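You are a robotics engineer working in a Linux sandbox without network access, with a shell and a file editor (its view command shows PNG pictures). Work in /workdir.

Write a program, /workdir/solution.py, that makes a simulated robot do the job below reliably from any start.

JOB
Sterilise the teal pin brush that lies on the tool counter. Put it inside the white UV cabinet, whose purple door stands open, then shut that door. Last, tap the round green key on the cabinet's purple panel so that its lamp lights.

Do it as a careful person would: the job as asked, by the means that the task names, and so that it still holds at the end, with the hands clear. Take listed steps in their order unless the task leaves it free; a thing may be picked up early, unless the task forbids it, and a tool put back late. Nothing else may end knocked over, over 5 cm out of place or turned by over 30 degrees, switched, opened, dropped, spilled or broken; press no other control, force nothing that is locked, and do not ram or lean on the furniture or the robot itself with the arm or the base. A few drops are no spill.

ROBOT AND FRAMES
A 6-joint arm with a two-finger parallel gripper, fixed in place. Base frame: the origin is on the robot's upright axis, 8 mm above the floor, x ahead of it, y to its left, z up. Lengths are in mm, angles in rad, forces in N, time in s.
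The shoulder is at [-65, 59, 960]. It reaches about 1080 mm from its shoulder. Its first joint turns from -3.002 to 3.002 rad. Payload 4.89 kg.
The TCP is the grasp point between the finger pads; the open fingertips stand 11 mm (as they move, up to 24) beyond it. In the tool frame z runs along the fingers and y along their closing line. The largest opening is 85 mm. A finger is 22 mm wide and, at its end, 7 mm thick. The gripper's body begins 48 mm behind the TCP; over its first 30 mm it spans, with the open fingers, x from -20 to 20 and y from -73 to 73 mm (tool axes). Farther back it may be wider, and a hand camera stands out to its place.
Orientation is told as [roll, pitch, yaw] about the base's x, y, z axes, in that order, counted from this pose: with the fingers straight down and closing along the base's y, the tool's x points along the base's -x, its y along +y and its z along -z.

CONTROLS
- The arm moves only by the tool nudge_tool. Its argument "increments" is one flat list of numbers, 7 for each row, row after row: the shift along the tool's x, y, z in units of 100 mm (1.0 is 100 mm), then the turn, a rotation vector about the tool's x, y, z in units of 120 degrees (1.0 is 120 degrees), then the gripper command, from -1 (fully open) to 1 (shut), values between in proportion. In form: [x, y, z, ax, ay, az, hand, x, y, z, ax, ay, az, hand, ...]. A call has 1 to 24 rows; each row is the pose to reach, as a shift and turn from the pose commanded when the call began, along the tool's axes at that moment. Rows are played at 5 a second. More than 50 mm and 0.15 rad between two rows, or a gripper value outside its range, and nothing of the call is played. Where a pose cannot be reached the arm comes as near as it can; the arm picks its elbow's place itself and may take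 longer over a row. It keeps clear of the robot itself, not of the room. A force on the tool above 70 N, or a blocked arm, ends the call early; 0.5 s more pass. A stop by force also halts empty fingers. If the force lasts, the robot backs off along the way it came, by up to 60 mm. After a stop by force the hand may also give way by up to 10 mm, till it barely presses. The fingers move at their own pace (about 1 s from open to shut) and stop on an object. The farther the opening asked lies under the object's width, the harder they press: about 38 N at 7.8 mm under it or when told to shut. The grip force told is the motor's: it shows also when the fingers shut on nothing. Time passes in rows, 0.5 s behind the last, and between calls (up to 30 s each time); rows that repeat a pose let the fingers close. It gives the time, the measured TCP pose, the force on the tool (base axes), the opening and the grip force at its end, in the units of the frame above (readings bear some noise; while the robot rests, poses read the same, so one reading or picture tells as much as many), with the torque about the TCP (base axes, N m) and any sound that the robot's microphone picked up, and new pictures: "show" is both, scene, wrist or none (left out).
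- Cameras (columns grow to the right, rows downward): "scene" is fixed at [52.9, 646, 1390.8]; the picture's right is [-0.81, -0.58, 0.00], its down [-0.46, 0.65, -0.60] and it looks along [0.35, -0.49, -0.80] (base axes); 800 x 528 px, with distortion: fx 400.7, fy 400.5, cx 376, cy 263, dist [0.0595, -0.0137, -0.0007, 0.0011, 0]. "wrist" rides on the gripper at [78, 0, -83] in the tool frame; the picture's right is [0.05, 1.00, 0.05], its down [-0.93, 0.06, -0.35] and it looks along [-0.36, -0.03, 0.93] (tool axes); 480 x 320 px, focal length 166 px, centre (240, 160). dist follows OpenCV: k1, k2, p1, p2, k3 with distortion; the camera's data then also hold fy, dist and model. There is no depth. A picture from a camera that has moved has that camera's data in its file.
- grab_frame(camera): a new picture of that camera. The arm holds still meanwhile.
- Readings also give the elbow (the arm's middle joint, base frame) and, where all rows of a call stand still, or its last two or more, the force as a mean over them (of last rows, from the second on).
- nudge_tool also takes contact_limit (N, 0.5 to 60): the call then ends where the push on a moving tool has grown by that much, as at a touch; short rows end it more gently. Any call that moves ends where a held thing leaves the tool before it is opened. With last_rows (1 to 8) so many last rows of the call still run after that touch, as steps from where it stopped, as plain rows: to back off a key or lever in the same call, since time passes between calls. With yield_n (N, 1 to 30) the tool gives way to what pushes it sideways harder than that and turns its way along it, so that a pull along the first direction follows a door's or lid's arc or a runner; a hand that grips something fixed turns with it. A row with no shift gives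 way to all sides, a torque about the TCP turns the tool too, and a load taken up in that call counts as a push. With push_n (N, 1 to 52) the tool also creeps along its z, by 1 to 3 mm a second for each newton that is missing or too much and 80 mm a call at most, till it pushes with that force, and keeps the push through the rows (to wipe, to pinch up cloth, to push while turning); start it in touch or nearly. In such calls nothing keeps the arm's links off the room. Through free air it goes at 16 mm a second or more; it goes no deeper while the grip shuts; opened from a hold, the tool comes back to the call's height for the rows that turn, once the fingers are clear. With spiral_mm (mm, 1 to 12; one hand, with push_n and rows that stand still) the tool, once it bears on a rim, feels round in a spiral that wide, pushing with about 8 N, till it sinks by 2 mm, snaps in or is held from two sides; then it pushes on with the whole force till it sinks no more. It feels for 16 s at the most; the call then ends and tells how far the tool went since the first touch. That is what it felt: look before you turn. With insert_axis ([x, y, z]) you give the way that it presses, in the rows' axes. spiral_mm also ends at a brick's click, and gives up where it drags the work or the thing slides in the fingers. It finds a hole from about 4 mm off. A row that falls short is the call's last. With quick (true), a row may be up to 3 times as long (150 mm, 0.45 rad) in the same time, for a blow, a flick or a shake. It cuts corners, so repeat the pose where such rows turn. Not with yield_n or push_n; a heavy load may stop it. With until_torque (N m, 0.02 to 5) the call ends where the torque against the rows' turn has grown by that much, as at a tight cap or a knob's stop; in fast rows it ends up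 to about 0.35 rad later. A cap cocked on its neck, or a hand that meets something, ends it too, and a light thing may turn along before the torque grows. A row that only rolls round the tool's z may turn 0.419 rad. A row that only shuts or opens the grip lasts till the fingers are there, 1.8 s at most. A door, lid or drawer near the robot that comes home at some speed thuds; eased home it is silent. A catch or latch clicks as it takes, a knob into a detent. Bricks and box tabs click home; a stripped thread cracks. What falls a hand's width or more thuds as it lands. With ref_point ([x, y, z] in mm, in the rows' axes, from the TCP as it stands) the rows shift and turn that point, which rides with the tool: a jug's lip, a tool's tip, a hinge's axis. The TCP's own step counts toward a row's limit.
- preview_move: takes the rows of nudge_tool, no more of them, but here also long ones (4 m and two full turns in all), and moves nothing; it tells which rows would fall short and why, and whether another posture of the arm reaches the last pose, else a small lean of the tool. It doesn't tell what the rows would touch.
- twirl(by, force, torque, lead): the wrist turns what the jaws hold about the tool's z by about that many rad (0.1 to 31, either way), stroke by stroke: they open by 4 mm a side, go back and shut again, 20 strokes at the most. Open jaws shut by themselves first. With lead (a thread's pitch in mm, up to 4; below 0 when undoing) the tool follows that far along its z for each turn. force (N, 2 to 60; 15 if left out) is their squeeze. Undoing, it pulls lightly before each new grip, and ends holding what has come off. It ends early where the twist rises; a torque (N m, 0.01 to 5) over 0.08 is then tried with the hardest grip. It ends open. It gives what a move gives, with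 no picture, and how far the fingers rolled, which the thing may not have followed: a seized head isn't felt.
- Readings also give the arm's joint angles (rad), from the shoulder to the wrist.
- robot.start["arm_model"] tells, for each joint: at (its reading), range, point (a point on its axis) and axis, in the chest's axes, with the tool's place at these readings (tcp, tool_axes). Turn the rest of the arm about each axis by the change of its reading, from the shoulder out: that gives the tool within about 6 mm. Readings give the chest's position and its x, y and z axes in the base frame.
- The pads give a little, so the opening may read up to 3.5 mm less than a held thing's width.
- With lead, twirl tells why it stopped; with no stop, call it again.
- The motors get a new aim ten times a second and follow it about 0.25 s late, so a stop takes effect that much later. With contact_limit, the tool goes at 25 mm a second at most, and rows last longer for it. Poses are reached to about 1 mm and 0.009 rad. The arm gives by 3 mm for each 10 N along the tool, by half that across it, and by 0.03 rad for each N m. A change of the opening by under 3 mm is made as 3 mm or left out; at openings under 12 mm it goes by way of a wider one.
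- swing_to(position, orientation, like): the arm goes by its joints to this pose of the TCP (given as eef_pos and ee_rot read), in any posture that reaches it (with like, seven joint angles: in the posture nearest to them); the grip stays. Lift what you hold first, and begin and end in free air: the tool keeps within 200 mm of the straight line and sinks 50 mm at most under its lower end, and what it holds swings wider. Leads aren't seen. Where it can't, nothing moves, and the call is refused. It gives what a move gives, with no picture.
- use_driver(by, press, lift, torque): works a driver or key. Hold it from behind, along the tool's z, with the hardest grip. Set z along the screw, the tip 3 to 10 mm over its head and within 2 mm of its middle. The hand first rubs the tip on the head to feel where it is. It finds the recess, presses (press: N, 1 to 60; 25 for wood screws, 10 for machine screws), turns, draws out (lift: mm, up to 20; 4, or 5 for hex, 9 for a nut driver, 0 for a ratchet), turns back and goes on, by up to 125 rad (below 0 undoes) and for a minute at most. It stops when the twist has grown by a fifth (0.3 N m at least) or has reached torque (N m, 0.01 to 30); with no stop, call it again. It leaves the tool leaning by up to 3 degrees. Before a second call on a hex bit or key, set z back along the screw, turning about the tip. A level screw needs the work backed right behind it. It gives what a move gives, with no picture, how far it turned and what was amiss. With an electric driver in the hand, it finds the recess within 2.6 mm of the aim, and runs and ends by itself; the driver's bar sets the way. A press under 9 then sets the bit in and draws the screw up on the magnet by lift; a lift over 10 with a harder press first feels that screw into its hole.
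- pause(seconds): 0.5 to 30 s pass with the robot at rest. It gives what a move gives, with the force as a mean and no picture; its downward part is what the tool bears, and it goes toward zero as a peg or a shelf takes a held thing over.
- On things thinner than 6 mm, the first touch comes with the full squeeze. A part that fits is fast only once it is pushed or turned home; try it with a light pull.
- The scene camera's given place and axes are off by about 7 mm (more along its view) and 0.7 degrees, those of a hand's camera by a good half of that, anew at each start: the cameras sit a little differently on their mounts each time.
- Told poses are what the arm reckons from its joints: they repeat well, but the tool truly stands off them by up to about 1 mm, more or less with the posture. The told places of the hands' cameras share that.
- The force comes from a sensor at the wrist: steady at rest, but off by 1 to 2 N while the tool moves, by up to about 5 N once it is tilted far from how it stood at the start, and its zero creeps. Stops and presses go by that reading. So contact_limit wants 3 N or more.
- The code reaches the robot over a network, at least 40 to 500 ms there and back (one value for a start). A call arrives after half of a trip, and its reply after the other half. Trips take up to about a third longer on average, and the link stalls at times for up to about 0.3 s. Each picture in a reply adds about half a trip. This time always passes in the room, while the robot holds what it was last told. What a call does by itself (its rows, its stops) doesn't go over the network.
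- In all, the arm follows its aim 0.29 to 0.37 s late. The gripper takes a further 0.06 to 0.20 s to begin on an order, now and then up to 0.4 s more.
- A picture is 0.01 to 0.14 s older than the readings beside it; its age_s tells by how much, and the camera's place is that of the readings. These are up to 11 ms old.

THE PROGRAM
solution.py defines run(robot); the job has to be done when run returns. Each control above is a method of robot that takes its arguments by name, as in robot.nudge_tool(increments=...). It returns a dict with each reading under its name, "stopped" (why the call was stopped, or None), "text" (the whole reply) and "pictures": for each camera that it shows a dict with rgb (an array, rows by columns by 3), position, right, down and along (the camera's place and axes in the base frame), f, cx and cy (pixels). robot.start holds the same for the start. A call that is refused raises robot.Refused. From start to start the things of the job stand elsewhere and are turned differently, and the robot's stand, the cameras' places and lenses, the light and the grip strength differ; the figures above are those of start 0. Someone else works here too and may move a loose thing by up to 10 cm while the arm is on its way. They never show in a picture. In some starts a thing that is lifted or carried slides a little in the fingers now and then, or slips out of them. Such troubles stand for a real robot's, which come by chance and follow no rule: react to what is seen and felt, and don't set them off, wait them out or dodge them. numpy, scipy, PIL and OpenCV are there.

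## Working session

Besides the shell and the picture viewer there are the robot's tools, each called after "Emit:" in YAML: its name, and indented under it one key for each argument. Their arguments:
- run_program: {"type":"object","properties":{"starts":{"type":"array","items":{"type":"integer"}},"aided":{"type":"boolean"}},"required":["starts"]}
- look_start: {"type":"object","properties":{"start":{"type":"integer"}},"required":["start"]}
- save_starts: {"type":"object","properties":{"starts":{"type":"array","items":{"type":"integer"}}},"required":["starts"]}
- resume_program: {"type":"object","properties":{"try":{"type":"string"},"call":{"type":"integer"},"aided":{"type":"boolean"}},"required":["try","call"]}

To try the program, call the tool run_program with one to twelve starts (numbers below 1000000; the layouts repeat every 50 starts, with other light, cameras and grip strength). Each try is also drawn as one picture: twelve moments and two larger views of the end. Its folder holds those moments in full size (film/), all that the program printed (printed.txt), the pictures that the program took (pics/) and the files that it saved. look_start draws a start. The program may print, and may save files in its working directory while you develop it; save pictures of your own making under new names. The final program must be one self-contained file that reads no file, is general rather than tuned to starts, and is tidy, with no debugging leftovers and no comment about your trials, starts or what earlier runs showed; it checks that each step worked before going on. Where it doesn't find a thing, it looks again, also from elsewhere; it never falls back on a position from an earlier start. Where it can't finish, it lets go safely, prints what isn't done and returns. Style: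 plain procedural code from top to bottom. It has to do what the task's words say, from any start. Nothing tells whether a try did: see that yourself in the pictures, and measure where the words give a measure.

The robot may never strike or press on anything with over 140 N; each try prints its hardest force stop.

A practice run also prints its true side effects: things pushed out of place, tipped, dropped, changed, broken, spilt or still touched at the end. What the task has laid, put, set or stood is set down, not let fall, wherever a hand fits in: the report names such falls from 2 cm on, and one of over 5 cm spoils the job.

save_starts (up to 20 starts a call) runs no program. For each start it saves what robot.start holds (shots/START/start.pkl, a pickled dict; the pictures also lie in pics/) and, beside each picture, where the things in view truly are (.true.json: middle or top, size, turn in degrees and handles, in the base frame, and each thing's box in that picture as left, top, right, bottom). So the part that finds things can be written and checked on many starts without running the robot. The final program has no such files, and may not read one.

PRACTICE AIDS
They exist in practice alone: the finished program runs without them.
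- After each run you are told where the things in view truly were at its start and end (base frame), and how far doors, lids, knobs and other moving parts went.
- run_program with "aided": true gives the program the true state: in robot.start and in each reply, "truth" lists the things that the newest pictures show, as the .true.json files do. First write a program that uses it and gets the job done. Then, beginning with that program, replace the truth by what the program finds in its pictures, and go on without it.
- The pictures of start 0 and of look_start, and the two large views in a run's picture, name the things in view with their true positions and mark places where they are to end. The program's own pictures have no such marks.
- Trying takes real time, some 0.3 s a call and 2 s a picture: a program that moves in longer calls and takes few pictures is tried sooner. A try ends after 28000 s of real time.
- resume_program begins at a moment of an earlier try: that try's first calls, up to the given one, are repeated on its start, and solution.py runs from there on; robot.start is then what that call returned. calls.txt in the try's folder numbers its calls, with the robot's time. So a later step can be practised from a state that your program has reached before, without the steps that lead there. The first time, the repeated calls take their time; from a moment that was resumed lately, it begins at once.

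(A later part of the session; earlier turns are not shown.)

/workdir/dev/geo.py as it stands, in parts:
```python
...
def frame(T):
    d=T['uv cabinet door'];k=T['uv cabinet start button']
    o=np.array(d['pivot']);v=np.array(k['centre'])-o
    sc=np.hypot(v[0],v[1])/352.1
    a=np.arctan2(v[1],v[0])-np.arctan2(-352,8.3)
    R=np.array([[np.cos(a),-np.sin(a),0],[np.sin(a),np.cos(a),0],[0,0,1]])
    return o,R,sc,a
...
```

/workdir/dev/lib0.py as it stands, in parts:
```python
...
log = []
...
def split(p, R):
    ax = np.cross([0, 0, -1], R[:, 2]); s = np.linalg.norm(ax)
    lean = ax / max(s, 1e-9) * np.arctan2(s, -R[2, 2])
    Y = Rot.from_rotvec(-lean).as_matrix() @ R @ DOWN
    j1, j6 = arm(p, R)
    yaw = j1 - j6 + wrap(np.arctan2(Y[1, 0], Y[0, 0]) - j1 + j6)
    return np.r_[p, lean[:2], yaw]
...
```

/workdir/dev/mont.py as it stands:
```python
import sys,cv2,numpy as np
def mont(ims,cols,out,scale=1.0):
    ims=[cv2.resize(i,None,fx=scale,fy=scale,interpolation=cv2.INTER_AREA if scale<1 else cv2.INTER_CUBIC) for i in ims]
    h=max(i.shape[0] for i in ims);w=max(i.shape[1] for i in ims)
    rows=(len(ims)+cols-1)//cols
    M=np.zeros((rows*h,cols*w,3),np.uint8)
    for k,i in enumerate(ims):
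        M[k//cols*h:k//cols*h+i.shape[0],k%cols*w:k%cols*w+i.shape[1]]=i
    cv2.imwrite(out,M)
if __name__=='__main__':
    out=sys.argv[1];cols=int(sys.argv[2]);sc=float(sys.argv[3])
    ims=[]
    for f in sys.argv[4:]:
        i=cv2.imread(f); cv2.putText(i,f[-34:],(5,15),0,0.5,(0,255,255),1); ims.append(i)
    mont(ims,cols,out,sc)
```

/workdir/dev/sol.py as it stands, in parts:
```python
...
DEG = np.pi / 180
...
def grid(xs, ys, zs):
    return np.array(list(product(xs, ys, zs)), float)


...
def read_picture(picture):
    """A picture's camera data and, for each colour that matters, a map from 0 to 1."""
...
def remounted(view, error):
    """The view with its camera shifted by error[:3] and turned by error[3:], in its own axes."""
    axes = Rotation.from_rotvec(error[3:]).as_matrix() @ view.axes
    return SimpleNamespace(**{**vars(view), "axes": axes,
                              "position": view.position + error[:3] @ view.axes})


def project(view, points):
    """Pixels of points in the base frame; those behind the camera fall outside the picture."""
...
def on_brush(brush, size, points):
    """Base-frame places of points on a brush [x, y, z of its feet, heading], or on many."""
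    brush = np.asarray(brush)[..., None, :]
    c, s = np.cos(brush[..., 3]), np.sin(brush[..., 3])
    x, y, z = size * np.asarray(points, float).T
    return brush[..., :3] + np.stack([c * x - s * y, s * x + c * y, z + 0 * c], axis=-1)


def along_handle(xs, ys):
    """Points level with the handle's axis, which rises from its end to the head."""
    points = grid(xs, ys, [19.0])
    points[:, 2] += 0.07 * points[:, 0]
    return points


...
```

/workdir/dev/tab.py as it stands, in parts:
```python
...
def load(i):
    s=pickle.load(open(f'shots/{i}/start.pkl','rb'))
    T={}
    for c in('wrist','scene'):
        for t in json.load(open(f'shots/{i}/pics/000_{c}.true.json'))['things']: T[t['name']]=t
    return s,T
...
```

```bash
cd /workdir && cat dev/lib0.py dev/mech0.py dev/plan0.py
```

```text
import numpy as np, cv2, pickle
from scipy.spatial.transform import Rotation as Rot
np.set_printoptions(precision=1, suppress=True, linewidth=200)
DOWN = np.diag([-1.0, 1.0, -1.0])
now = {}
log = []
def rz(a): return Rot.from_rotvec([0, 0, a]).as_matrix()
def wrap(a): return (a + np.pi) % (2 * np.pi) - np.pi
def pose():
    return np.array(now['eef_pos'], float), Rot.from_euler('xyz', now['ee_rot']).as_matrix() @ DOWN
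def tool(yaw, tilt=0.0, towards=None):
    towards = yaw if towards is None else towards
    return Rot.from_rotvec(tilt * np.array([np.sin(towards), -np.cos(towards), 0])).as_matrix() @ rz(yaw) @ DOWN
def arm(p, R):
    z = R[:, 2]; w2 = p - 242 * z; d = w2 - [60, 0, 960]
    j1 = np.arctan2(d[1], d[0]) - np.arcsin(min(1, 134 / np.hypot(d[0], d[1])))
    n = np.array([-np.sin(j1), np.cos(j1), 0]); u = np.cross(z, n); u /= np.linalg.norm(u)
    j6 = np.arctan2(np.cross(-u, R[:, 0]) @ z, -u @ R[:, 0])
    return j1, j6
def split(p, R):
    ax = np.cross([0, 0, -1], R[:, 2]); s = np.linalg.norm(ax)
    lean = ax / max(s, 1e-9) * np.arctan2(s, -R[2, 2])
    Y = Rot.from_rotvec(-lean).as_matrix() @ R @ DOWN
    j1, j6 = arm(p, R)
    yaw = j1 - j6 + wrap(np.arctan2(Y[1, 0], Y[0, 0]) - j1 + j6)
    return np.r_[p, lean[:2], yaw]
def join(v): return v[:3], Rot.from_rotvec([v[3], v[4], 0]).as_matrix() @ rz(v[5]) @ DOWN
def move(robot, goals, opening, step=40, turn=0.12, **kw):
    a = split(*pose()); path = []
    for g in goals:
        b = split(*g)
        n = int(max(np.linalg.norm((b - a)[:3]) / step, np.linalg.norm((b - a)[3:]) / turn)) + 1
        path += [join(a + (b - a) * k / n) for k in range(1, n + 1)]; a = b
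    show = kw.pop('show', None)
    for i in range(0, len(path), 24):
        p0, R0 = pose(); rows = []
        for p, R in path[i:i + 24]:
            rows += [*(R0.T @ (p - p0) / 100), *(Rot.from_matrix(R0.T @ R).as_rotvec() / np.radians(120)), 1 - 2 * opening / 85]
        if show and i + 24 >= len(path): kw['show'] = show
        now.update(robot.nudge_tool(increments=[float(x) for x in rows], **kw))
        if now['stopped']:
            return False
    return True
def snap(robot, cam, tag=''):
    r = robot.grab_frame(camera=cam)
    log.append(dict(tag=tag, cam=cam, pic=r['pictures'][cam], truth=r.get('truth'), pose=pose(), width=now['width']))
    pickle.dump(log, open('log.pkl', 'wb'))
    return r
def frame(T):
    d = T['uv cabinet door']; k = T['uv cabinet start button']
    o = np.array(d['pivot']); v = np.array(k['centre']) - o
    sc = np.hypot(v[0], v[1]) / 352.1
    a = np.arctan2(v[1], v[0]) - np.arctan2(-352, 8.3)
    return o, sc, a
def run(robot):
    now.update(robot.start); out = open('tell.txt', 'w', buffering=1)
    T = {t['name']: t for t in robot.start['truth']}
    o, s, a = frame(T)
    W = lambda x, y, z: o + s * rz(a) @ np.array([x, y, z], float)
    L = lambda p: rz(-a) @ (np.array(p) - o) / s
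    rad = np.radians; up = np.array([0, 0, 1.])
    def tell(m):
        T.update({t['name']: t for t in now.get('truth', [])})
        extra = [l for l in now['text'].split('\n') if l.split(':')[0] not in ('clock','eef_pos','ee_rot','wrist_force','ft_torque','width','finger_force','joint angles','elbow','chest position','chest axes',"joints allow a turn about the tool's z of")]
        print(m, L(now['eef_pos']), 'F', rz(-a) @ now['wrist_force'], 'w', now['width'], now['finger_force'], 'br', L(T['pin brush']['centre']), T['pin brush']['tilt'], 'door', T['uv cabinet door']['now'], [e[:18] for e in extra], file=out)
    def see(cam, tag): now['truth'] = snap(robot, cam, tag)['truth']; T.update({t['name']: t for t in now['truth']})
    p, R = pose()
    A = W(-130, -220, 345)
    move(robot, [(np.r_[p[:2], max(p[2], A[2])], R), (A, tool(a, rad(10)))], 85)
    see('wrist', 'A')
    move(robot, [(A - 45 * log[-1]['pic']['right'], tool(a, rad(10)))], 85); see('wrist', 'A2')
    move(robot, [(W(-150, -260, 320), tool(a + rad(75), rad(20), a))], 85); see('wrist', 'B')
    move(robot, [(W(-150, -330, 320), tool(a - rad(75), rad(20), a))], 85); see('wrist', 'C')
    def grasp(x, tilt):
        for k in range(2):
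            b = T['pin brush']; c = np.array(b['centre']); h = rad(b['yaw'])
            g = c + x * s * rz(h)[:, 0]; g[2] = W(0, 0, -4.4)[2] + 24
            R = tool(h, rad(tilt))
            if tilt == 0 and L(g + 100 * R[:, 0])[0] > -25: R = tool(h + np.pi)
            if k == 0:
                if tilt == 0: move(robot, [(W(-150, -200, 300), R)], 50)
                move(robot, [(g + 80 * up, R)], 50); see('wrist', 'pre'); see('scene', 'pre')
        move(robot, [(g + 80 * up, R), (g + 10 * up, R)], 50)
        move(robot, [(g - 12 * up, R)], 50, step=3, contact_limit=4); tell('touch')
        p = pose()[0] + 6 * up
        move(robot, [(p, R)], 50); tell('backed')
        move(robot, [(p, R)] * 5, 0); tell('grip'); see('wrist', 'grip')
        return p, R, h
    p, R, h = grasp(-5, 0)
    q = W(-135, -150, 0); q[2] = p[2]; R2 = rz(a - h) @ R
    move(robot, [(p + 15 * up, R), (q + 15 * up, R), (q + 15 * up, R2)], 0, step=20); tell('turned'); see('wrist', 'held')
    move(robot, [(q - 5 * up, R2)], 0, step=3, contact_limit=4); tell('down')
    q = pose()[0]
    move(robot, [(q, R2)] * 3 + [(q + 80 * up, R2)], 50); see('wrist', 'after')
    p, R, h = grasp(-66, 45)
    R = tool(a, rad(45)); e = W(56, -150, 0); e[2] = p[2] + 10.2 * s; f = rz(a)[:, 0]
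    move(robot, [(p + 24 * up, R)], 0, step=20); tell('lifted'); see('wrist', 'held')
    move(robot, [(e - 100 * f + 14 * up, R), (e + 6 * up, R)], 0, step=15); tell('in'); see('wrist', 'in'); see('scene', 'in')
    move(robot, [(e - 6 * up, R)], 0, step=3, contact_limit=4); tell('down')
    e = pose()[0]
    move(robot, [(e, R)] * 3 + [(e - 30 * f + 4 * up, R), (e - 130 * f + 30 * up, R)], 45, step=20); tell('out')
    move(robot, [(W(-70, -150, 130), tool(a, rad(30)))], 85); see('wrist', 'inside'); tell('look')
    th = rad(T['uv cabinet door']['now'])
    def push(t, out=8, z=195): return W(*(rz(-t) @ [-out, -235, z])), tool(a - t / 2 * 0 - rad(0))
    move(robot, [(W(-150, -150, 260), tool(a)), push(th, 35, 260), push(th, 35)], 0); tell('door ready'); see('wrist', 'door')
    for t0, t1 in ((th, 1.2), (1.2, .6), (.6, .2)):
        move(robot, [push(t, 11) for t in np.linspace(t0, t1, 8)], 0); tell('door')
    see('wrist', 'door')
    for lim in (4, 8):
        move(robot, [push(0, 2)], 0, step=3, contact_limit=lim); tell('home')
    move(robot, [push(0, 50), (W(-130, -220, 300), tool(a, rad(20)))], 85); see('wrist', 'shut'); tell('shut')
    R = tool(a, rad(40)); k = W(3.7, -352, 57.3) - 24 * R[:, 2] + 11 * R[:, 0]
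    move(robot, [(k - 60 * f + 60 * up, R)], 85); see('wrist', 'key0')
    move(robot, [(k - 60 * f + 60 * up, R)] * 4 + [(k - 15 * f, R)], 0); see('wrist', 'key1')
    for lim in (3,):
        move(robot, [(k + 10 * f, R)], 0, step=2, contact_limit=lim); tell('key')
        if T['uv cabinet start button']['now'] > 3.5: break
    move(robot, [(k - 20 * f, R), (k - 60 * f + 60 * up, R)], 0); tell('back')
    move(robot, [(k - 60 * f + 60 * up, R)] * 4, 85); see('wrist', 'key2'); see('scene', 'end')
    move(robot, [(W(-130, -220, 300), tool(a, rad(20)))], 85); see('wrist', 'lit'); tell('end')
from geo import *
from lib0 import tool,rz,wrap
rad=np.radians
def arm(p,R):
    z=R[:,2];w2=p-242*z;d=w2-[60,0,960];r=np.hypot(d[0],d[1])
    if r<170: return None
    j1=np.arctan2(d[1],d[0])-np.arcsin(134/r)
    e=np.array([np.cos(j1),np.sin(j1),0]);n=np.array([-e[1],e[0],0]);u=np.cross(z,n);u/=np.linalg.norm(u)
    w1a=w2-100*u;w1=w1a-127*n;sh=np.array([60,0,960.])+7*n;v=w1-sh;D=np.linalg.norm(v)
    if D>805 or D<130: return None
    j2=np.arctan2(v@e,v[2])-np.arccos((425**2+D*D-392**2)/(2*425*D))
    el=sh+425*(np.sin(j2)*e+[0,0,np.cos(j2)])
    j6=np.arctan2(np.cross(-u,R[:,0])@z,-u@R[:,0])
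    return dict(j1=j1,j2=j2,D=D,j6=j6,w2=w2,w1a=w1a,w1=w1,el=el,u=u,n=n,r=r)
def spheres(p,R,w):
    A=arm(p,R)
    if A is None: return None
    H=np.array([[0,50,-65,22],[0,-50,-65,22],[0,w/2+18,-32,18],[0,-w/2-18,-32,18],[-42,0,-92,17],[-42,0,-113,17],[85,0,-95,22]]+[[0,0,-t,40] for t in range(115,280,25)],float)
    H[:,:3]=p+H[:,:3]@R.T
    L=np.vstack([np.linspace(A['w2'],A['w1a']-25*A['u'],5),np.linspace(A['w1a'],A['w1']-25*A['n'],6),np.linspace(A['w1'],A['el'],13)])
    return np.vstack([H,np.c_[L,np.full(len(L),45)]])
def box(q,lo,hi): 
    d=np.maximum(np.array(lo)-q,q-np.array(hi));return np.linalg.norm(np.maximum(d,0),axis=1)+np.minimum(d.max(1),0)
def clear(F,door,p,R,w,cyl):
    o,Rc,s,a=F;S=spheres(p,R,w)
    if S is None: return -999,-999
    q=(S[:,:3]-o)@Rc/s;qd=q@rz(-door)
    d=np.min([box(q,(13,-398,-5),(260,-296,201)),box(q,(13,-296,191),(260,2,201)),box(q,(13,-8,-5),(260,2,201)),q[:,2]+4.4,box(qd,(0,-307,3),(9,0,198)),box(qd,(-42,-272,45),(0,-260,155))],0)*s-S[:,3]
    dc=np.maximum(np.hypot(q[:,0]-cyl[0],q[:,1]-cyl[1])-cyl[2],q[:,2]-cyl[3])*s-S[:,3]
    return d.min(),dc.min()
if __name__=='__main__':
  for i in range(36):
    st,T=load(i);F=frame(T);o,Rc,s,a=F;W=lambda *p:o+s*Rc@np.array(p,float)
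    out=[]
    for cyl in[(-235,-365,75,290),(-225,-372,31,200)]:
        best=[]
        for t in(30,35,40,50,60,70):
          for h in range(-45,46,15):
            for roll in(0,-30,30,-60,60):
                R=tool(a+rad(h+roll),rad(t),a+rad(h));p=W(7,-352,57)-24*R[:,2]-Rc[:,0]*8
                c=clear(F,0,p,R,0,cyl)
                if c[0]>10: best.append((round(c[1]),t,h,roll))
        out.append(max(best))
        best=[]
        for y in(-100,-125,-150):
          for h in(-20,-10,0,10,20):
            R=tool(a+rad(h),rad(45));e=W(54,y,6)+[0,0,32];dv=np.array([np.cos(a+rad(h)),np.sin(a+rad(h)),0])
            c=np.min([clear(F,rad(T['uv cabinet door']['now']),e-dv*k,R,50,cyl) for k in(0,70,140,215)],0)
            if c[0]>3: best.append((round(c[1]),y,h,round(c[0])))
        out.append(max(best))
    R=tool(a,rad(45));A=arm(W(-165,-150,22),R)
    print(i,((np.array([60,0,0])-o)@Rc)[:2],out,'D %.0f r %.0f w1z %.0f'%(A['D'],A['r'],A['w1'][2]) if A else None)
```

```bash
cd /workdir && cat solution.py; for f in tab geo showlog t1 t2 t3; do echo "#### $f"; cat dev/$f.py; done
```

```text
import numpy as np, cv2, pickle
from scipy.spatial.transform import Rotation as Rot
np.set_printoptions(precision=1, suppress=True, linewidth=200)
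DOWN = np.diag([-1.0, 1.0, -1.0])
now = {}
log = []
def rz(a): return Rot.from_rotvec([0, 0, a]).as_matrix()
def wrap(a): return (a + np.pi) % (2 * np.pi) - np.pi
def pose():
    return np.array(now['eef_pos'], float), Rot.from_euler('xyz', now['ee_rot']).as_matrix() @ DOWN
def tool(yaw, tilt=0.0, towards=None):
    towards = yaw if towards is None else towards
    return Rot.from_rotvec(tilt * np.array([np.sin(towards), -np.cos(towards), 0])).as_matrix() @ rz(yaw) @ DOWN
def arm(p, R):
    z = R[:, 2]; w2 = p - 242 * z; d = w2 - [60, 0, 960]
    j1 = np.arctan2(d[1], d[0]) - np.arcsin(min(1, 134 / np.hypot(d[0], d[1])))
    n = np.array([-np.sin(j1), np.cos(j1), 0]); u = np.cross(z, n); u /= np.linalg.norm(u)
    j6 = np.arctan2(np.cross(-u, R[:, 0]) @ z, -u @ R[:, 0])
    return j1, j6
def split(p, R):
    ax = np.cross([0, 0, -1], R[:, 2]); s = np.linalg.norm(ax)
    lean = ax / max(s, 1e-9) * np.arctan2(s, -R[2, 2])
    Y = Rot.from_rotvec(-lean).as_matrix() @ R @ DOWN
    j1, j6 = arm(p, R)
    yaw = j1 - j6 + wrap(np.arctan2(Y[1, 0], Y[0, 0]) - j1 + j6)
    return np.r_[p, lean[:2], yaw]
def join(v): return v[:3], Rot.from_rotvec([v[3], v[4], 0]).as_matrix() @ rz(v[5]) @ DOWN
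def move(robot, goals, opening, step=40, turn=0.12, **kw):
    a = split(*pose()); path = []
    for g in goals:
        b = split(*g)
        n = int(max(np.linalg.norm((b - a)[:3]) / step, np.linalg.norm((b - a)[3:]) / turn)) + 1
        path += [join(a + (b - a) * k / n) for k in range(1, n + 1)]; a = b
    show = kw.pop('show', None)
    for i in range(0, len(path), 24):
        p0, R0 = pose(); rows = []
        for p, R in path[i:i + 24]:
            rows += [*(R0.T @ (p - p0) / 100), *(Rot.from_matrix(R0.T @ R).as_rotvec() / np.radians(120)), 1 - 2 * opening / 85]
        if show and i + 24 >= len(path): kw['show'] = show
        now.update(robot.nudge_tool(increments=[float(x) for x in rows], **kw))
        if now['stopped']:
            return False
    return True
def snap(robot, cam, tag=''):
    r = robot.grab_frame(camera=cam)
    log.append(dict(tag=tag, cam=cam, pic=r['pictures'][cam], truth=r.get('truth'), pose=pose(), width=now['width']))
    pickle.dump(log, open('log.pkl', 'wb'))
    return r
def frame(T):
    d = T['uv cabinet door']; k = T['uv cabinet start button']
    o = np.array(d['pivot']); v = np.array(k['centre']) - o
    sc = np.hypot(v[0], v[1]) / 352.1
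    a = np.arctan2(v[1], v[0]) - np.arctan2(-352, 8.3)
    return o, sc, a
def run(robot):
    now.update(robot.start)
    T = {t['name']: t for t in robot.start['truth']}
    o, s, a = frame(T)
    W = lambda x, y, z: o + s * rz(a) @ np.array([x, y, z], float)
    rad = np.radians
    p, R = pose()
    A = W(-130, -220, 345)
    move(robot, [(np.r_[p[:2], max(p[2], A[2])], R), (A, tool(a, rad(10)))], 85)
    snap(robot, 'wrist', 'A')
    for tag, x, y, z, h, t in [('A2', -130, -265, 345, 0, 10), ('B', -150, -300, 330, 75, 15), ('B2', -195, -290, 330, 75, 15), ('C', -150, -170, 320, -75, 15),
                               ('E', -150, -90, 300, 0, 20), ('F', -110, -200, 200, 0, 15), ('G', -110, -200, 220, -15, 45), ('H', -50, -300, 230, 0, 40)]:
        move(robot, [(W(x, y, z), tool(a + rad(h), rad(t), a))], 85); snap(robot, 'wrist', tag)
#### tab
import pickle,json,numpy as np,glob
np.set_printoptions(precision=0,suppress=True,linewidth=250)
def load(i):
    s=pickle.load(open(f'shots/{i}/start.pkl','rb'))
    T={}
    for c in('wrist','scene'):
        for t in json.load(open(f'shots/{i}/pics/000_{c}.true.json'))['things']: T[t['name']]=t
    return s,T
if __name__=='__main__':
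  for i in range(36):
    s,T=load(i)
    try:
        c=T['uv cabinet'];d=T['uv cabinet door'];b=T['pin brush'];k=T['uv cabinet start button']
    except KeyError as e: print(i,'missing',e,list(T));continue
    
    ax=np.array(k['axis']);a=np.arctan2(ax[1],ax[0])
    R=np.array([[np.cos(a),np.sin(a),0],[-np.sin(a),np.cos(a),0],[0,0,1]]);o=np.array(d['pivot'])
    L=lambda p:R@(np.array(p)-o)
    print(i,'piv',o,'yaw %.0f'%np.degrees(a),'top',L(c.get('top',c.get('centre'))),c['size'],'key',L(k['handles'][0]),'door',d['now'],L(d['centre']),L(d['handles'][0]),'br',L(b['centre']),b['size'],round((b['yaw']-np.degrees(a)+180)%360-180),b['foot_top_z'][0]-o[2],'base',L([0,0,0])[:2])
#### geo
from tab import *
import cv2
def frame(T):
    d=T['uv cabinet door'];k=T['uv cabinet start button']
    o=np.array(d['pivot']);v=np.array(k['centre'])-o
    sc=np.hypot(v[0],v[1])/352.1
    a=np.arctan2(v[1],v[0])-np.arctan2(-352,8.3)
    R=np.array([[np.cos(a),-np.sin(a),0],[np.sin(a),np.cos(a),0],[0,0,1]])
    return o,R,sc,a
def KD(c): return np.array([[c['f'],0,c['cx']],[0,c.get('fy',c['f']),c['cy']],[0,0,1]]),np.array(c.get('dist',np.zeros(5)),float)
def ray(c,uv):
    K,D=KD(c);n=cv2.undistortPoints(np.array(uv,float).reshape(-1,1,2),K,D).reshape(-1,2)
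    d=np.c_[n,np.ones(len(n))]@np.array([c['right'],c['down'],c['along']]);return d/np.linalg.norm(d,axis=1,keepdims=True)
def proj(c,P):
    R=np.array([c['right'],c['down'],c['along']]);q=(np.array(P,float).reshape(-1,3)-c['position'])@R.T
    K,D=KD(c)
    return cv2.projectPoints(q,np.zeros(3),np.zeros(3),K,D)[0].reshape(-1,2)
def tri(O,D):
    A=sum(np.eye(3)-np.outer(d,d) for d in D);b=sum((np.eye(3)-np.outer(d,d))@o for o,d in zip(O,D));p=np.linalg.solve(A,b)
    return p,np.array([np.linalg.norm(np.cross(p-o,d)) for o,d in zip(O,D)])
def tri_starts(obs):
    O=[];D=[]
    for i,uv in obs.items():
        s,T=load(i);o,R,sc,a=frame(T);c=s['pictures']['scene']
        O.append((c['position']-o)@R/sc);D.append(ray(c,uv)[0]@R)
    return tri(O,D)
if __name__=='__main__':
    print('cupboard',tri_starts({2:(396,193),5:(648,77),1:(673,76),14:(387,241),18:(531,239)}))
    for i,uv in {0:(389,218),1:(668,320),2:(450,455),3:(308,241),4:(655,393),5:(646,365),6:(513,241),7:(447,312),8:(464,262),11:(392,361)}.items():
        s,T=load(i);o,R,sc,a=frame(T);c=s['pictures']['scene']
        O=(c['position']-o)@R/sc;d=ray(c,uv)[0]@R
        print(i,'counter corner',O+d*(-6-O[2])/d[2])
    np.set_printoptions(precision=1)
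    rows={k:[] for k in['key','keyc','top','cen','size','br','tcp']}
    for i in range(36):
        s,T=load(i);o,R,sc,a=frame(T);L=lambda p:(np.array(p)-o)@R/sc
        for t in json.load(open(f'shots/{i}/pics/000_scene.true.json'))['things']:
            if t['name']=='uv cabinet':
                if 'top' in t: rows['top'].append(L(t['top']))
                else: rows['cen'].append(L(t['centre']));rows['size'].append(np.array(t['size'])/sc)
        rows['key'].append(L(T['uv cabinet start button']['handles'][0]));rows['keyc'].append(L(T['uv cabinet start button']['centre']))
        rows['br'].append(np.array(T['pin brush']['size'])/sc);rows['tcp'].append(L(s['eef_pos']))
    for k,v in rows.items(): print(k,np.mean(v,0),np.std(v,0),np.min(v,0),np.max(v,0))
    print(np.array(rows['tcp']).round().tolist())
#### showlog
import sys,pickle,cv2
from mont import mont
log=pickle.load(open(sys.argv[1]+'/log.pkl','rb'));tags=sys.argv[2].split(',')
ims=[]
for i,l in enumerate(log):
    if l['tag'] in tags or tags==['all']:
        im=cv2.resize(l['pic']['rgb'][:,:,::-1].copy(),(480,320),interpolation=cv2.INTER_AREA);cv2.putText(im,f"{i} {l['tag']}",(3,14),0,.5,(0,255,255));ims.append(im)
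mont(ims,4,'dev/m1.png',float(sys.argv[3]) if len(sys.argv)>3 else 1)
#### t1
from geo import load,frame
import time
from sol import *
np.set_printoptions(precision=1)
for i in range(36):
    s,T=load(i);o,R,sc,a=frame(T);true=np.r_[o,a,sc,T['uv cabinet door']['now']*DEG];out=[]
    f=lambda cab:None if cab is None else ((to_cabinet(true,to_base(cab,[-130,-220,345]))-[-130,-220,345]).round().astype(int).tolist(),round(wrap(cab[3]-a)/DEG),round((cab[5]-true[5])/DEG))
    for c in('scene','wrist'):
        t=time.time();v=read_picture(s['pictures'][c]);cab=spot_cabinet(v);out.append(f(cab))
        if cab is not None: out.append(f(fit_cabinet([v],cab,np.r_[60,60,60,.1,1e-4,.2,[1e-6]*6])[0]))
    print(i,round(sc,2),*out)
#### t2
from geo import load,frame
import time,glob,pickle,sys
from sol import *
np.set_printoptions(precision=1)
for d in sorted(glob.glob('runs/006*')):
    i=int(d.split('start')[1]);s,T=load(i%50);o,R,sc,a=frame(T);true=np.r_[o,a,sc,T['uv cabinet door']['now']*DEG]
    log={l['tag']:read_picture(l['pic']) for l in pickle.load(open(d+'/log.pkl','rb'))}
    c0=spot_cabinet(log['A'])
    for idx in('A B B2 C','A B B2 C F','A B B2 C G','A B B2 C F G'):
        V=[log[k] for k in idx.split()];t=time.time()
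        cab,err=fit_cabinet(V,c0,np.r_[50,50,50,.1,.1,.2,3,3,6,[.4*DEG]*3])
        if cab is None: print(i,'none');continue
        e=lambda p:to_cabinet(true,to_base(cab,p))-p
        print(i,idx[8:].ljust(5),'key',e(KEY),'floor',e([13,-150,6]),'yaw %.1f size %.3f door %.1f'%(wrap(cab[3]-a)/DEG,cab[4]/sc,(cab[5]-true[5])/DEG),err[:3])
#### t3
from geo import load,frame
import time,glob,pickle,sys
from sol import *
np.set_printoptions(precision=1)
E=pickle.load(open('dev/mounts.pkl','rb'))
for d in sorted(glob.glob('runs/00[45]*')):
    i=int(d.split('start')[1]);s,T=load(i%50);o,R,sc,a=frame(T);true=np.r_[o,a,sc,T['uv cabinet door']['now']*DEG]
    out=[]
    for l in pickle.load(open(d+'/log.pkl','rb')):
        if l['cam']!='wrist' or l['tag'] not in('A','pre','after','inside'): continue
        t=[t for t in l['truth'] if t['name']=='pin brush']
        v=remounted(read_picture(l['pic']),E[i]);b=find_brush(v,true)
        if b is None or not t: out.append(f"{l['tag']} {b is not None} {bool(t)}");continue
        h=t[0]['yaw']*DEG;e=(b[:3]-t[0]['centre'])@about_z(h)
        out.append('%s %.0f %.0f %.0fd s%.2f'%(l['tag'],e[0],e[1],wrap(b[3]-h)/DEG,brush_score(v,b,sc)))
    print(i,' | '.join(out))
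from mont import mont
ims=[]
for d in sorted(glob.glob('runs/006*')):
    i=int(d.split('start')[1]);s,T=load(i%50);o,R,sc,a=frame(T);true=np.r_[o,a,sc,T['uv cabinet door']['now']*DEG]
    if i==79: continue
    log={l['tag']:read_picture(l['pic']) for l in pickle.load(open(d+'/log.pkl','rb'))}
    cab,err=fit_cabinet([log[k] for k in 'A B B2 C G'.split()],spot_cabinet(log['A']),np.r_[50,50,50,.1,.1,.2,3,3,6,[.4*DEG]*3])
    for l,r in(('A2','A'),('B','B2')):
        P=to_cabinet(cab,find_clutter(remounted(log[l],err),remounted(log[r],err),cab))
        im=np.zeros((200,600,3),np.uint8)
        for x,y,z in P: cv2.circle(im,(int(250-y/2),int(10-x/2)),1,(int(255-z*.8),128,int(z*.8)),-1)
        cv2.rectangle(im,(250,0),(450,4),(255,255,255));cv2.putText(im,f'{i} {l} {len(P)} {P[:,2].max() if len(P) else 0:.0f}',(3,190),0,.5,(255,255,255));ims.append(im)
mont(ims,2,'dev/m1.png',.8)
```

```bash
cd /workdir && python3 dev/showlog.py runs/005_start4 all 0.9; cat runs/005_start4/tell.txt; cat dev/cal.py; nproc; free -g
```

```text
touch [-162.9 -282.3   16.4] F [0.8 0.1 1.3] w 50.4 0.1 br [-159.3 -279.3   12.6] 1 door 93.5 ['stopped in row 7: ']
backed [-162.7 -281.9   22.1] F [-0.  -0.3  0.3] w 50.4 0.1 br [-159.3 -279.3   12.6] 1 door 93.5 []
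grip [-163.3 -283.    22.2] F [ 0.1 -0.7 -0.1] w 22.1 42.9 br [-159.3 -279.3   12.6] 1 door 93.5 ['mean force: [0.41,']
turned [-134.6 -150.1   37.8] F [-0.  -0.3 -0.6] w 22.1 43.5 br [-129.3 -149.7   28.1] 1 door 93.5 []
down [-134.5 -150.5   21.7] F [ 0.4 -0.2  0.8] w 22.1 42.9 br [-128.7 -150.5   12.6] 1 door 93.5 ['stopped in row 8: ']
touch [-195.  -151.1   17.9] F [ 0.9 -1.   1. ] w 49.7 0.1 br [-129.4 -151.1   12.6] 1 door 93.5 ['stopped in row 6: ']
backed [-195.3 -150.8   23.4] F [ 1.6 -0.2  0. ] w 49.7 0.0 br [-129.4 -151.1   12.6] 1 door 93.5 []
grip [-195.1 -150.8   23.5] F [ 1.3 -0.5  0.5] w 22.1 42.5 br [-129.4 -151.1   12.6] 1 door 93.5 ['mean force: [1.3, ']
lifted [-195.  -150.8   47.3] F [ 0.8 -0.9 -0.6] w 22.1 42.8 br [-129.4 -151.1   35.8] 0 door 93.5 []
in [  55.9 -150.1   40.9] F [ 0.9 -0.3 -1.4] w 22.1 42.7 br [ 121.9 -150.3   30. ] 1 door 93.5 []
down [  55.7 -150.    33.9] F [ 1.3 -0.5  0.9] w 22.1 42.7 br [ 121.9 -150.3   23.2] 1 door 93.5 ['stopped in row 5: ']
out [ -69.6 -150.4   62.9] F [ 0.6 -0.3  1.2] w 44.7 0.1 br [ 121.9 -150.3   22.3] 1 door 93.5 []
look [ -70.2 -149.7  130.4] F [-0.1 -1.1  0.9] w 84.8 0.0 br [ 121.9 -150.3   22.3] 1 door 93.5 []
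door ready [-232.9   49.4  194.2] F [-0.1 -0.7  1.2] w 0.0 34.3 br [ 121.9 -150.3   22.3] 1 door 93.5 []
door [-223.1  -75.2  195.4] F [ 0.6 -0.4  1.5] w 0.0 34.7 br [ 121.9 -150.3   22.3] 1 door 66.0 []
door [-141.5 -187.2  194.8] F [-0.  -0.8  0.9] w 0.0 35.2 br [ 121.9 -150.3   22.3] 1 door 31.0 []
door [ -57.5 -228.5  195.2] F [-0.1 -0.1  1.3] w 0.0 35.1 br [ 121.9 -150.3   22.3] 1 door 9.2 []
home [  -8.8 -233.8  195.6] F [-0.7 -0.8  0.7] w 0.0 34.8 br [ 121.9 -150.3   22.3] 1 door -0.0 ['heard: click', 'stopped in row 20:']
home [  -8.8 -233.7  195.6] F [-0.7 -0.3  0.6] w 0.0 35.0 br [ 121.9 -150.3   22.3] 1 door -0.0 ['stopped in row 3: ']
shut [-129.7 -220.3  299.6] F [ 1.  -0.8  1.4] w 85.3 0.0 br [ 121.9 -150.3   22.3] 1 door 0.0 []
key [ -15.1 -351.8   68.3] F [-1.  -0.7  1.8] w 0.0 32.8 br [ 121.9 -150.3   22.3] 1 door 0.0 ['heard: click', 'stopped in row 13:']
back [ -77.  -352.9  126.5] F [ 0.5 -0.3  0.9] w 0.0 27.7 br [ 121.9 -150.3   22.3] 1 door 0.0 []
end [-129.9 -219.8  300.2] F [ 1.1 -1.2  1.3] w 84.8 0.2 br [ 121.9 -150.3   22.3] 1 door 0.0 []
from geo import load,frame
import time,glob,pickle,sys
import sol
from sol import *
np.set_printoptions(precision=2)
D=[]
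for d in sorted(glob.glob('runs/00[345]*')):
    i=int(d.split('start')[1]);s,T=load(i);o,R,sc,a=frame(T);true=np.r_[o,a,sc,T['uv cabinet door']['now']*DEG]
    log=pickle.load(open(d+'/log.pkl','rb'))
    if i in(12,15,27): log=log[:8]
    V=[(read_picture(l['pic']),np.r_[true[:5],0] if l['tag'] in('shut','key0') else true) for l in log if l['cam']=='wrist' and l['tag'] in('A','B','C','look','pre','inside','shut','key0')]
    D.append((i,V))
E=np.zeros((len(D),6));sg=np.r_[4,4,4,[.4*DEG]*3]
P0=PANEL.copy();L0=LEAF.copy();g=np.zeros(20)
# g: panel6, leaf6, keymid x, px bias, pp2, round
for it,reach in enumerate((10,6,3,3)):
    M=[]
    for j,(i,V) in enumerate(D):
        for v,true in V:
            w=remounted(v,E[j])
            for od in(0,1):
                pts,pix,n=match_outline(w,true,od,reach)
                B=LEAF if od else PANEL
                M.append((j,v,true,od,pts,pix,n,(pts==B[0]),(pts==B[1])))
            for px in blobs(w.green,8):
                if np.linalg.norm(px-project(w,to_base(true,KEY+[3,0,0])))<reach+2: M.append((j,v,true,2,np.array([KEY,KEY]),px,3*np.eye(2),None,None))
    def res(x,det=False):
        g=x[:20];E=x[20:].reshape(-1,6)*sg;out=[x[20:]*.3,g*.02]
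        for j,v,true,od,pts,pix,n,lo,hi in M:
            if od==2: p=pts+[g[12],0,0]
            else: p=swung(pts+lo*g[6*od:6*od+3]+hi*g[6*od+3:6*od+6],true[5]*od)
            r=np.sum((project(remounted(v,E[j]),to_base(true,p))+g[14:16]-pix)*n,1)+(g[13] if od<2 else 0)
            out.append(r*(1 if det else .3 if od==1 else .5))
        return out[2:] if det else np.concatenate(out)
    f=least_squares(res,np.r_[g,(E/sg).ravel()],loss='soft_l1',f_scale=.3,max_nfev=12);g=f.x[:20];E=f.x[20:].reshape(-1,6)*sg
print(PANEL+g[:6].reshape(2,3));print(LEAF+g[6:12].reshape(2,3));print(g[12:16]);print(np.c_[E[:,:3],E[:,3:]/DEG])
from collections import defaultdict
S=defaultdict(list)
for m,r in zip(M,res(f.x,True)):
    if m[3]==2: S['key']+=list(r/3);continue
    for k in range(len(r)): S[(m[3],*(m[8][k].astype(int)-m[7][k]).tolist())].append(r[k])
for k in S: print(k,len(S[k]),np.percentile(S[k],[10,50,90]))
pickle.dump({i:e for (i,_),e in zip(D,E)},open('dev/mounts.pkl','wb'))
2
               total        used        free      shared  buff/cache   available
Mem:               3           0           3           0           0           3
Swap:              0           0           0
```

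View /workdir/dev/m1.png

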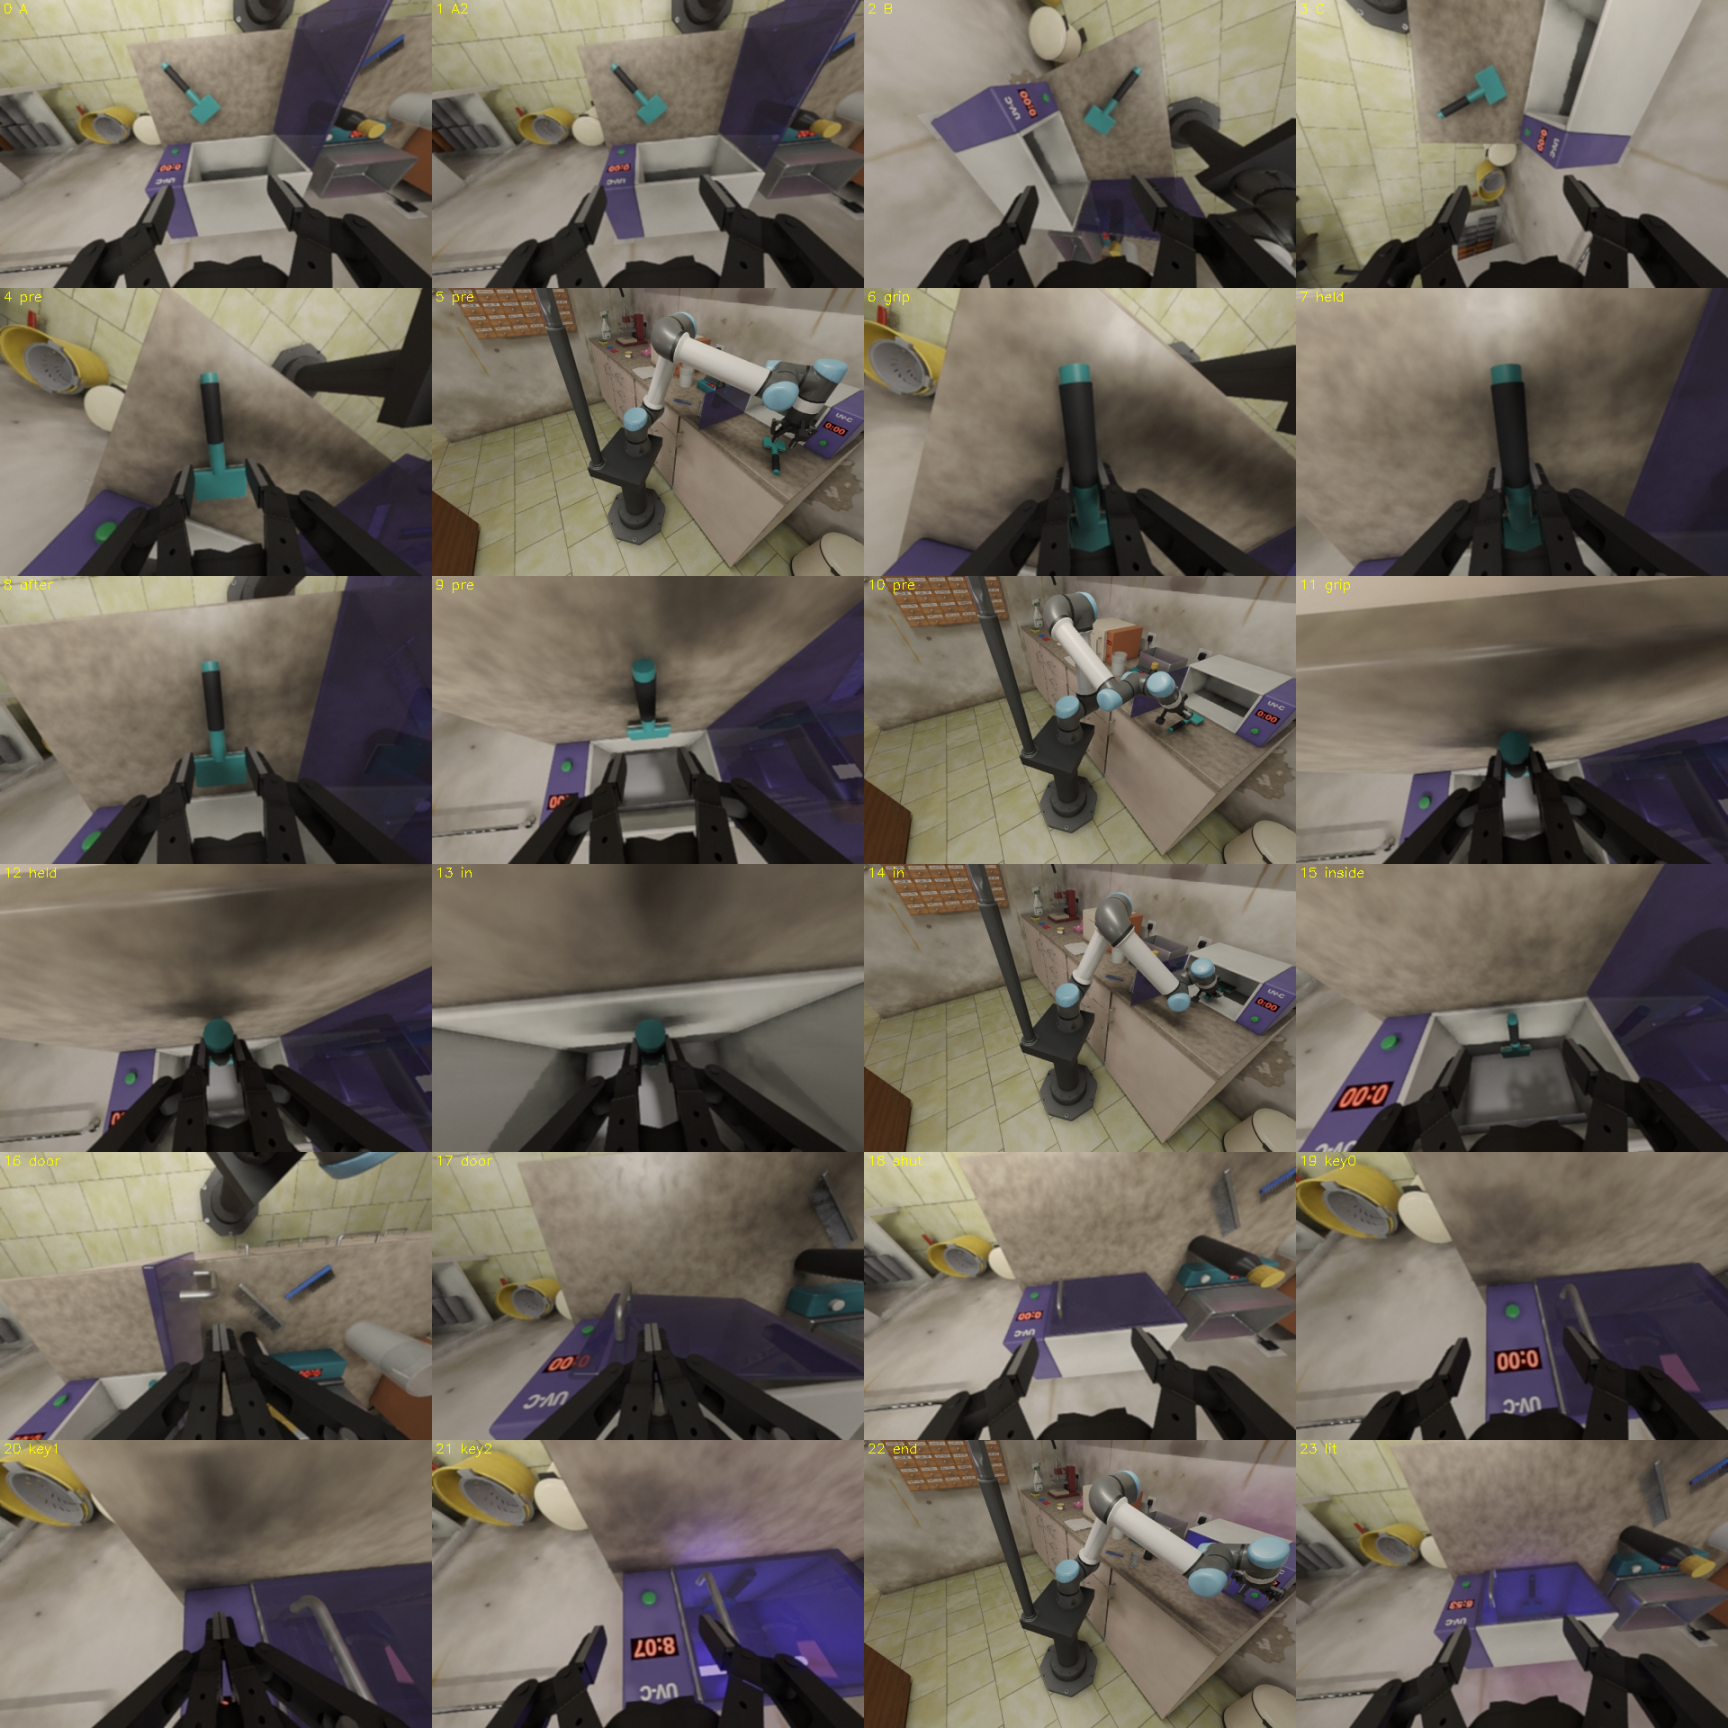

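```bash
cd /workdir && cat runs/005_start15/tell.txt | cut -c1-170 | tail -14; cat runs/005_start27/tell.txt | cut -c1-170 | tail -12; cat runs/005_start18/tell.txt | cut -c1-170 | tail -7
python3 - <<'E'
import pickle,numpy as np
np.set_printoptions(precision=1,suppress=True)
C=[pickle.load(open(f'shots/{i}/start.pkl','rb')) for i in range(36)]
print(list(C[0]))
for k in C[0]:
    if 'chest' in k: print(k,np.ptp([c[k] for c in C],axis=0))
E
ls runs/005_start4 runs/005_start4/pics | head -30; head -5 runs/005_start4/calls.txt | cut -c1-300
```

```text
in [  55.6 -149.4   80.7] F [ 1.1  1.6 -1.5] w 0.0 22.2 br [-148.5 -144.3   12.2] 1 door 103.2 ['hardest press of b', 'stops so far: 2, t']
down [  56.6 -150.6   69.1] F [ 1.1  1.5 -1. ] w 0.0 22.1 br [-148.5 -144.3   12.2] 1 door 103.2 ['hardest press of b', 'stops so far: 2, t']
out [ -87.8 -151.   101.2] F [ 1.9  1.5 -1.3] w 45.2 0.0 br [-148.5 -144.3   12.2] 1 door 103.2 ['hardest press of b', 'stops so far: 2, t']
look [ -70.5 -150.2  129.9] F [ 1.   0.9 -0.9] w 85.1 0.0 br [-148.5 -144.3   12.2] 1 door 103.2 ['hardest press of b', 'stops so far: 2, t']
door ready [-220.    88.3  195.2] F [ 0.1  0.1 -0.1] w 0.0 22.4 br [-148.5 -144.3   12.2] 1 door 103.2 ['hardest press of b', 'stops so far: 2, t']
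door [-222.5  -75.4  194.4] F [-0.2  0.4 -0.5] w 0.0 22.3 br [-152.  -173.1   12.2] 1 door 68.7 ['hardest press of b', 'stops so far: 2, t']
door [-141.8 -187.3  195.9] F [-0.1  0.3 -0.4] w 0.0 23.2 br [ -52.2 -260.2   12.2] 1 door 37.0 ['hardest press of b', 'stops so far: 2, t']
door [ -61.7 -228.8  194.2] F [-10.8   1.8   0.1] w 0.0 22.2 br [  11.3 -355.3   11.1] 2 door 18.5 ['hardest press of b', 'stops so far: 2, t']
home [ -58.6 -229.1  194.3] F [-0.2 -0.2 -0.1] w 0.0 22.9 br [  15.2 -356.2   11.1] 2 door 18.6 ['hardest press of b', 'stops so far: 2, t', 'stopped in row 3: ']
home [ -45.1 -230.   194.8] F [-1.5  0.5 -0.5] w 0.0 22.2 br [   2.6 -375.3    8.9] 4 door 15.9 ['hardest press of b', 'stops so far: 2, t', 'stopped in row 7: ']
shut [-129.4 -220.5  299.6] F [ 1.1  0.5 -0.8] w 85.1 0.1 br [   2.6 -375.3    8.9] 4 door 15.9 ['hardest press of b', 'stops so far: 2, t']
key [ -25.9 -352.1   69.4] F [ 0.5  0.9 -1.1] w 0.0 19.7 br [   2.6 -375.3    8.9] 4 door 15.9 ['hardest press of b', 'stops so far: 2, t', 'stopped in row 9: ']
back [ -89.4 -352.2  136. ] F [ 1.5  1.8 -1.4] w 0.0 19.6 br [   2.6 -375.3    8.9] 4 door 15.9 ['hardest press of b', 'stops so far: 2, t']
end [-131. -220.  300.] F [ 0.8  0.  -0.4] w 85.1 0.1 br [   2.6 -375.3    8.9] 4 door 15.9 ['hardest press of b', 'stops so far: 2, t']
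out [ -87.4 -150.4  145.7] F [ 2.9 -0.5 -0.3] w 45.1 0.0 br [-121.5 -201.7   12.1] 1 door 105.0 ['stops so far: 1, t']
look [ -70.  -150.4  129.9] F [ 1.9 -0.6 -0.4] w 85.1 0.1 br [-121.5 -201.7   12.1] 1 door 105.0 ['stops so far: 1, t']
door ready [-217.2   95.   194.3] F [-0.4  0.6  1.2] w 0.0 26.9 br [-121.5 -201.7   12.1] 1 door 105.0 ['stops so far: 1, t']
door [-223.5  -75.5  195.2] F [0.2 0.7 0.9] w 0.0 27.0 br [-121.5 -201.7   12.1] 1 door 64.5 ['stops so far: 1, t']
door [-142.  -187.6  194.4] F [-0.8  0.1  0.5] w 0.0 27.3 br [ -98.6 -222.8   12.1] 1 door 33.6 ['stops so far: 1, t']
door [ -58.9 -227.9  195.4] F [-7.7  1.1  2. ] w 0.0 27.2 br [  -4.  -256.7   12.1] 1 door 15.4 ['stops so far: 1, t']
home [ -58.5 -228.1  195.7] F [-0.2  0.5  1.5] w 0.0 26.9 br [  -2.5 -256.9   12.1] 1 door 15.5 ['stops so far: 1, t', 'stopped in row 2: ']
home [ -57.2 -228.1  195.9] F [-1.9  1.3  1.1] w 0.0 26.9 br [  -2.5 -256.9   12.1] 1 door 15.5 ['stops so far: 1, t', 'stopped in row 3: ']
shut [-129.9 -219.9  299.5] F [ 1.5  0.4 -0.2] w 85.1 0.0 br [   1.  -261.1   12.1] 1 door 15.5 ['stops so far: 1, t']
key [ -39.  -351.6   69.8] F [ 2.4 -1.4 -0.1] w 0.0 25.7 br [   1.  -261.1   12.1] 1 door 15.5 ['stops so far: 1, t', 'stopped in row 2: ']
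back [ -89.3 -352.1  135. ] F [ 2.7 -0.8  0.1] w 0.0 25.2 br [   1.  -261.1   12.1] 1 door 15.5 ['stops so far: 1, t']
end [-130.6 -220.2  299.4] F [ 2.  -0.4  0. ] w 85.1 0.0 br [   1.  -261.1   12.1] 1 door 15.5 ['stops so far: 1, t']
door [ -57.4 -228.5  195. ] F [0.1 0.3 0.1] w 0.0 23.1 br [ 121.3 -150.    23.2] 1 door 9.9 []
home [  -8.7 -233.2  195.5] F [0.2 0.4 0.2] w 0.0 18.4 br [ 121.3 -150.    23.2] 1 door -0.0 ['heard: click', 'stopped in row 18:']
home [  -8.7 -233.2  195.5] F [-0.   0.8  0.3] w 0.0 18.2 br [ 121.3 -150.    23.2] 1 door -0.0 ['stopped in row 3: ']
shut [-129.5 -220.5  299.7] F [0.1 0.7 0.4] w 85.1 0.0 br [ 121.3 -150.    23.2] 1 door 0.0 []
key [ -19.6 -352.3   69.5] F [-1.2  0.7 -0.7] w 0.0 18.2 br [ 121.3 -150.    23.2] 1 door 0.0 ['stopped in row 11:']
back [ -84.6 -352.6  132.1] F [ 1.1  1.2 -0.9] w 0.0 20.9 br [ 121.3 -150.    23.2] 1 door 0.0 []
end [-129.8 -218.3  300.2] F [ 0.2  1.1 -0.1] w 85.1 0.2 br [ 121.3 -150.    23.2] 1 door 0.0 []
['stopped', 'text', 'clock', 'eef_pos', 'ee_rot', 'wrist_force', 'ft_torque', 'width', 'finger_force', 'joint angles', 'elbow', 'chest position', 'chest axes', 'pictures', 'arm_model']
chest position [0.4 0.5 0.5]
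chest axes [[0. 0. 0.]
 [0. 0. 0.]
 [0. 0. 0.]]
runs/005_start4:
calls.txt
film
film.png
log.pkl
pics
printed.txt
solution.py
tell.txt

runs/005_start4/pics:
000_scene.json
000_scene.png
000_wrist.json
000_wrist.png
002_wrist.json
002_wrist.png
005_wrist.json
005_wrist.png
007_wrist.json
007_wrist.png
010_wrist.json
010_wrist.png
014_wrist.json
014_wrist.png
015_scene.json
015_scene.png
021_wrist.json
021_wrist.png
023_wrist.json
1 3.7 s nudge_tool
2 3.8 s grab_frame
3 5.0 s nudge_tool
4 5.1 s grab_frame
5 8.3 s nudge_tool
```

```bash
cd /workdir && cat > dev/crop3.py <<'E'
from geo import load,frame
import glob,pickle
from sol import *
from mont import mont
E=pickle.load(open('dev/mounts.pkl','rb'));ims=[]
for d in ['runs/005_start4','runs/005_start18','runs/005_start22']:
    i=int(d.split('start')[1]);s,T=load(i%50);o,R,sc,a=frame(T)
    for l in pickle.load(open(d+'/log.pkl','rb')):
        if l['cam']!='wrist' or l['tag'] not in('pre','inside','B'): continue
        t=[t for t in l['truth'] if t['name']=='pin brush'][0]
        v=remounted(read_picture(l['pic']),E[i]);b=np.r_[t['centre'][:2],t['centre'][2]-17*sc,t['yaw']*DEG]
        c=project(v,np.array(t['centre'],float));h=75 if l['tag']=='pre' else 40;k=400/(2*h)
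        M=np.array([[k,0,200-k*c[0]],[0,k,200-k*c[1]]]);im=cv2.warpAffine(l['pic']['rgb'][:,:,::-1].copy(),M,(400,400),flags=cv2.INTER_CUBIC)
        im=np.clip(im*1.4,0,255).astype(np.uint8)
        P=along_handle([-93,-84,-7],[0])+[0,0,10.5]
        for p in project(v,on_brush(b,sc,np.vstack([P,grid([35,93],[-41,41],[34]),[[-93,0,0]]]))): cv2.circle(im,tuple((M@np.r_[p,1]).round().astype(int).tolist()),2,(0,0,255),-1)
        ims.append(im)
mont(ims,4,'dev/m1.png',1)
E
python3 dev/crop3.py
```

```text
(no output)
```

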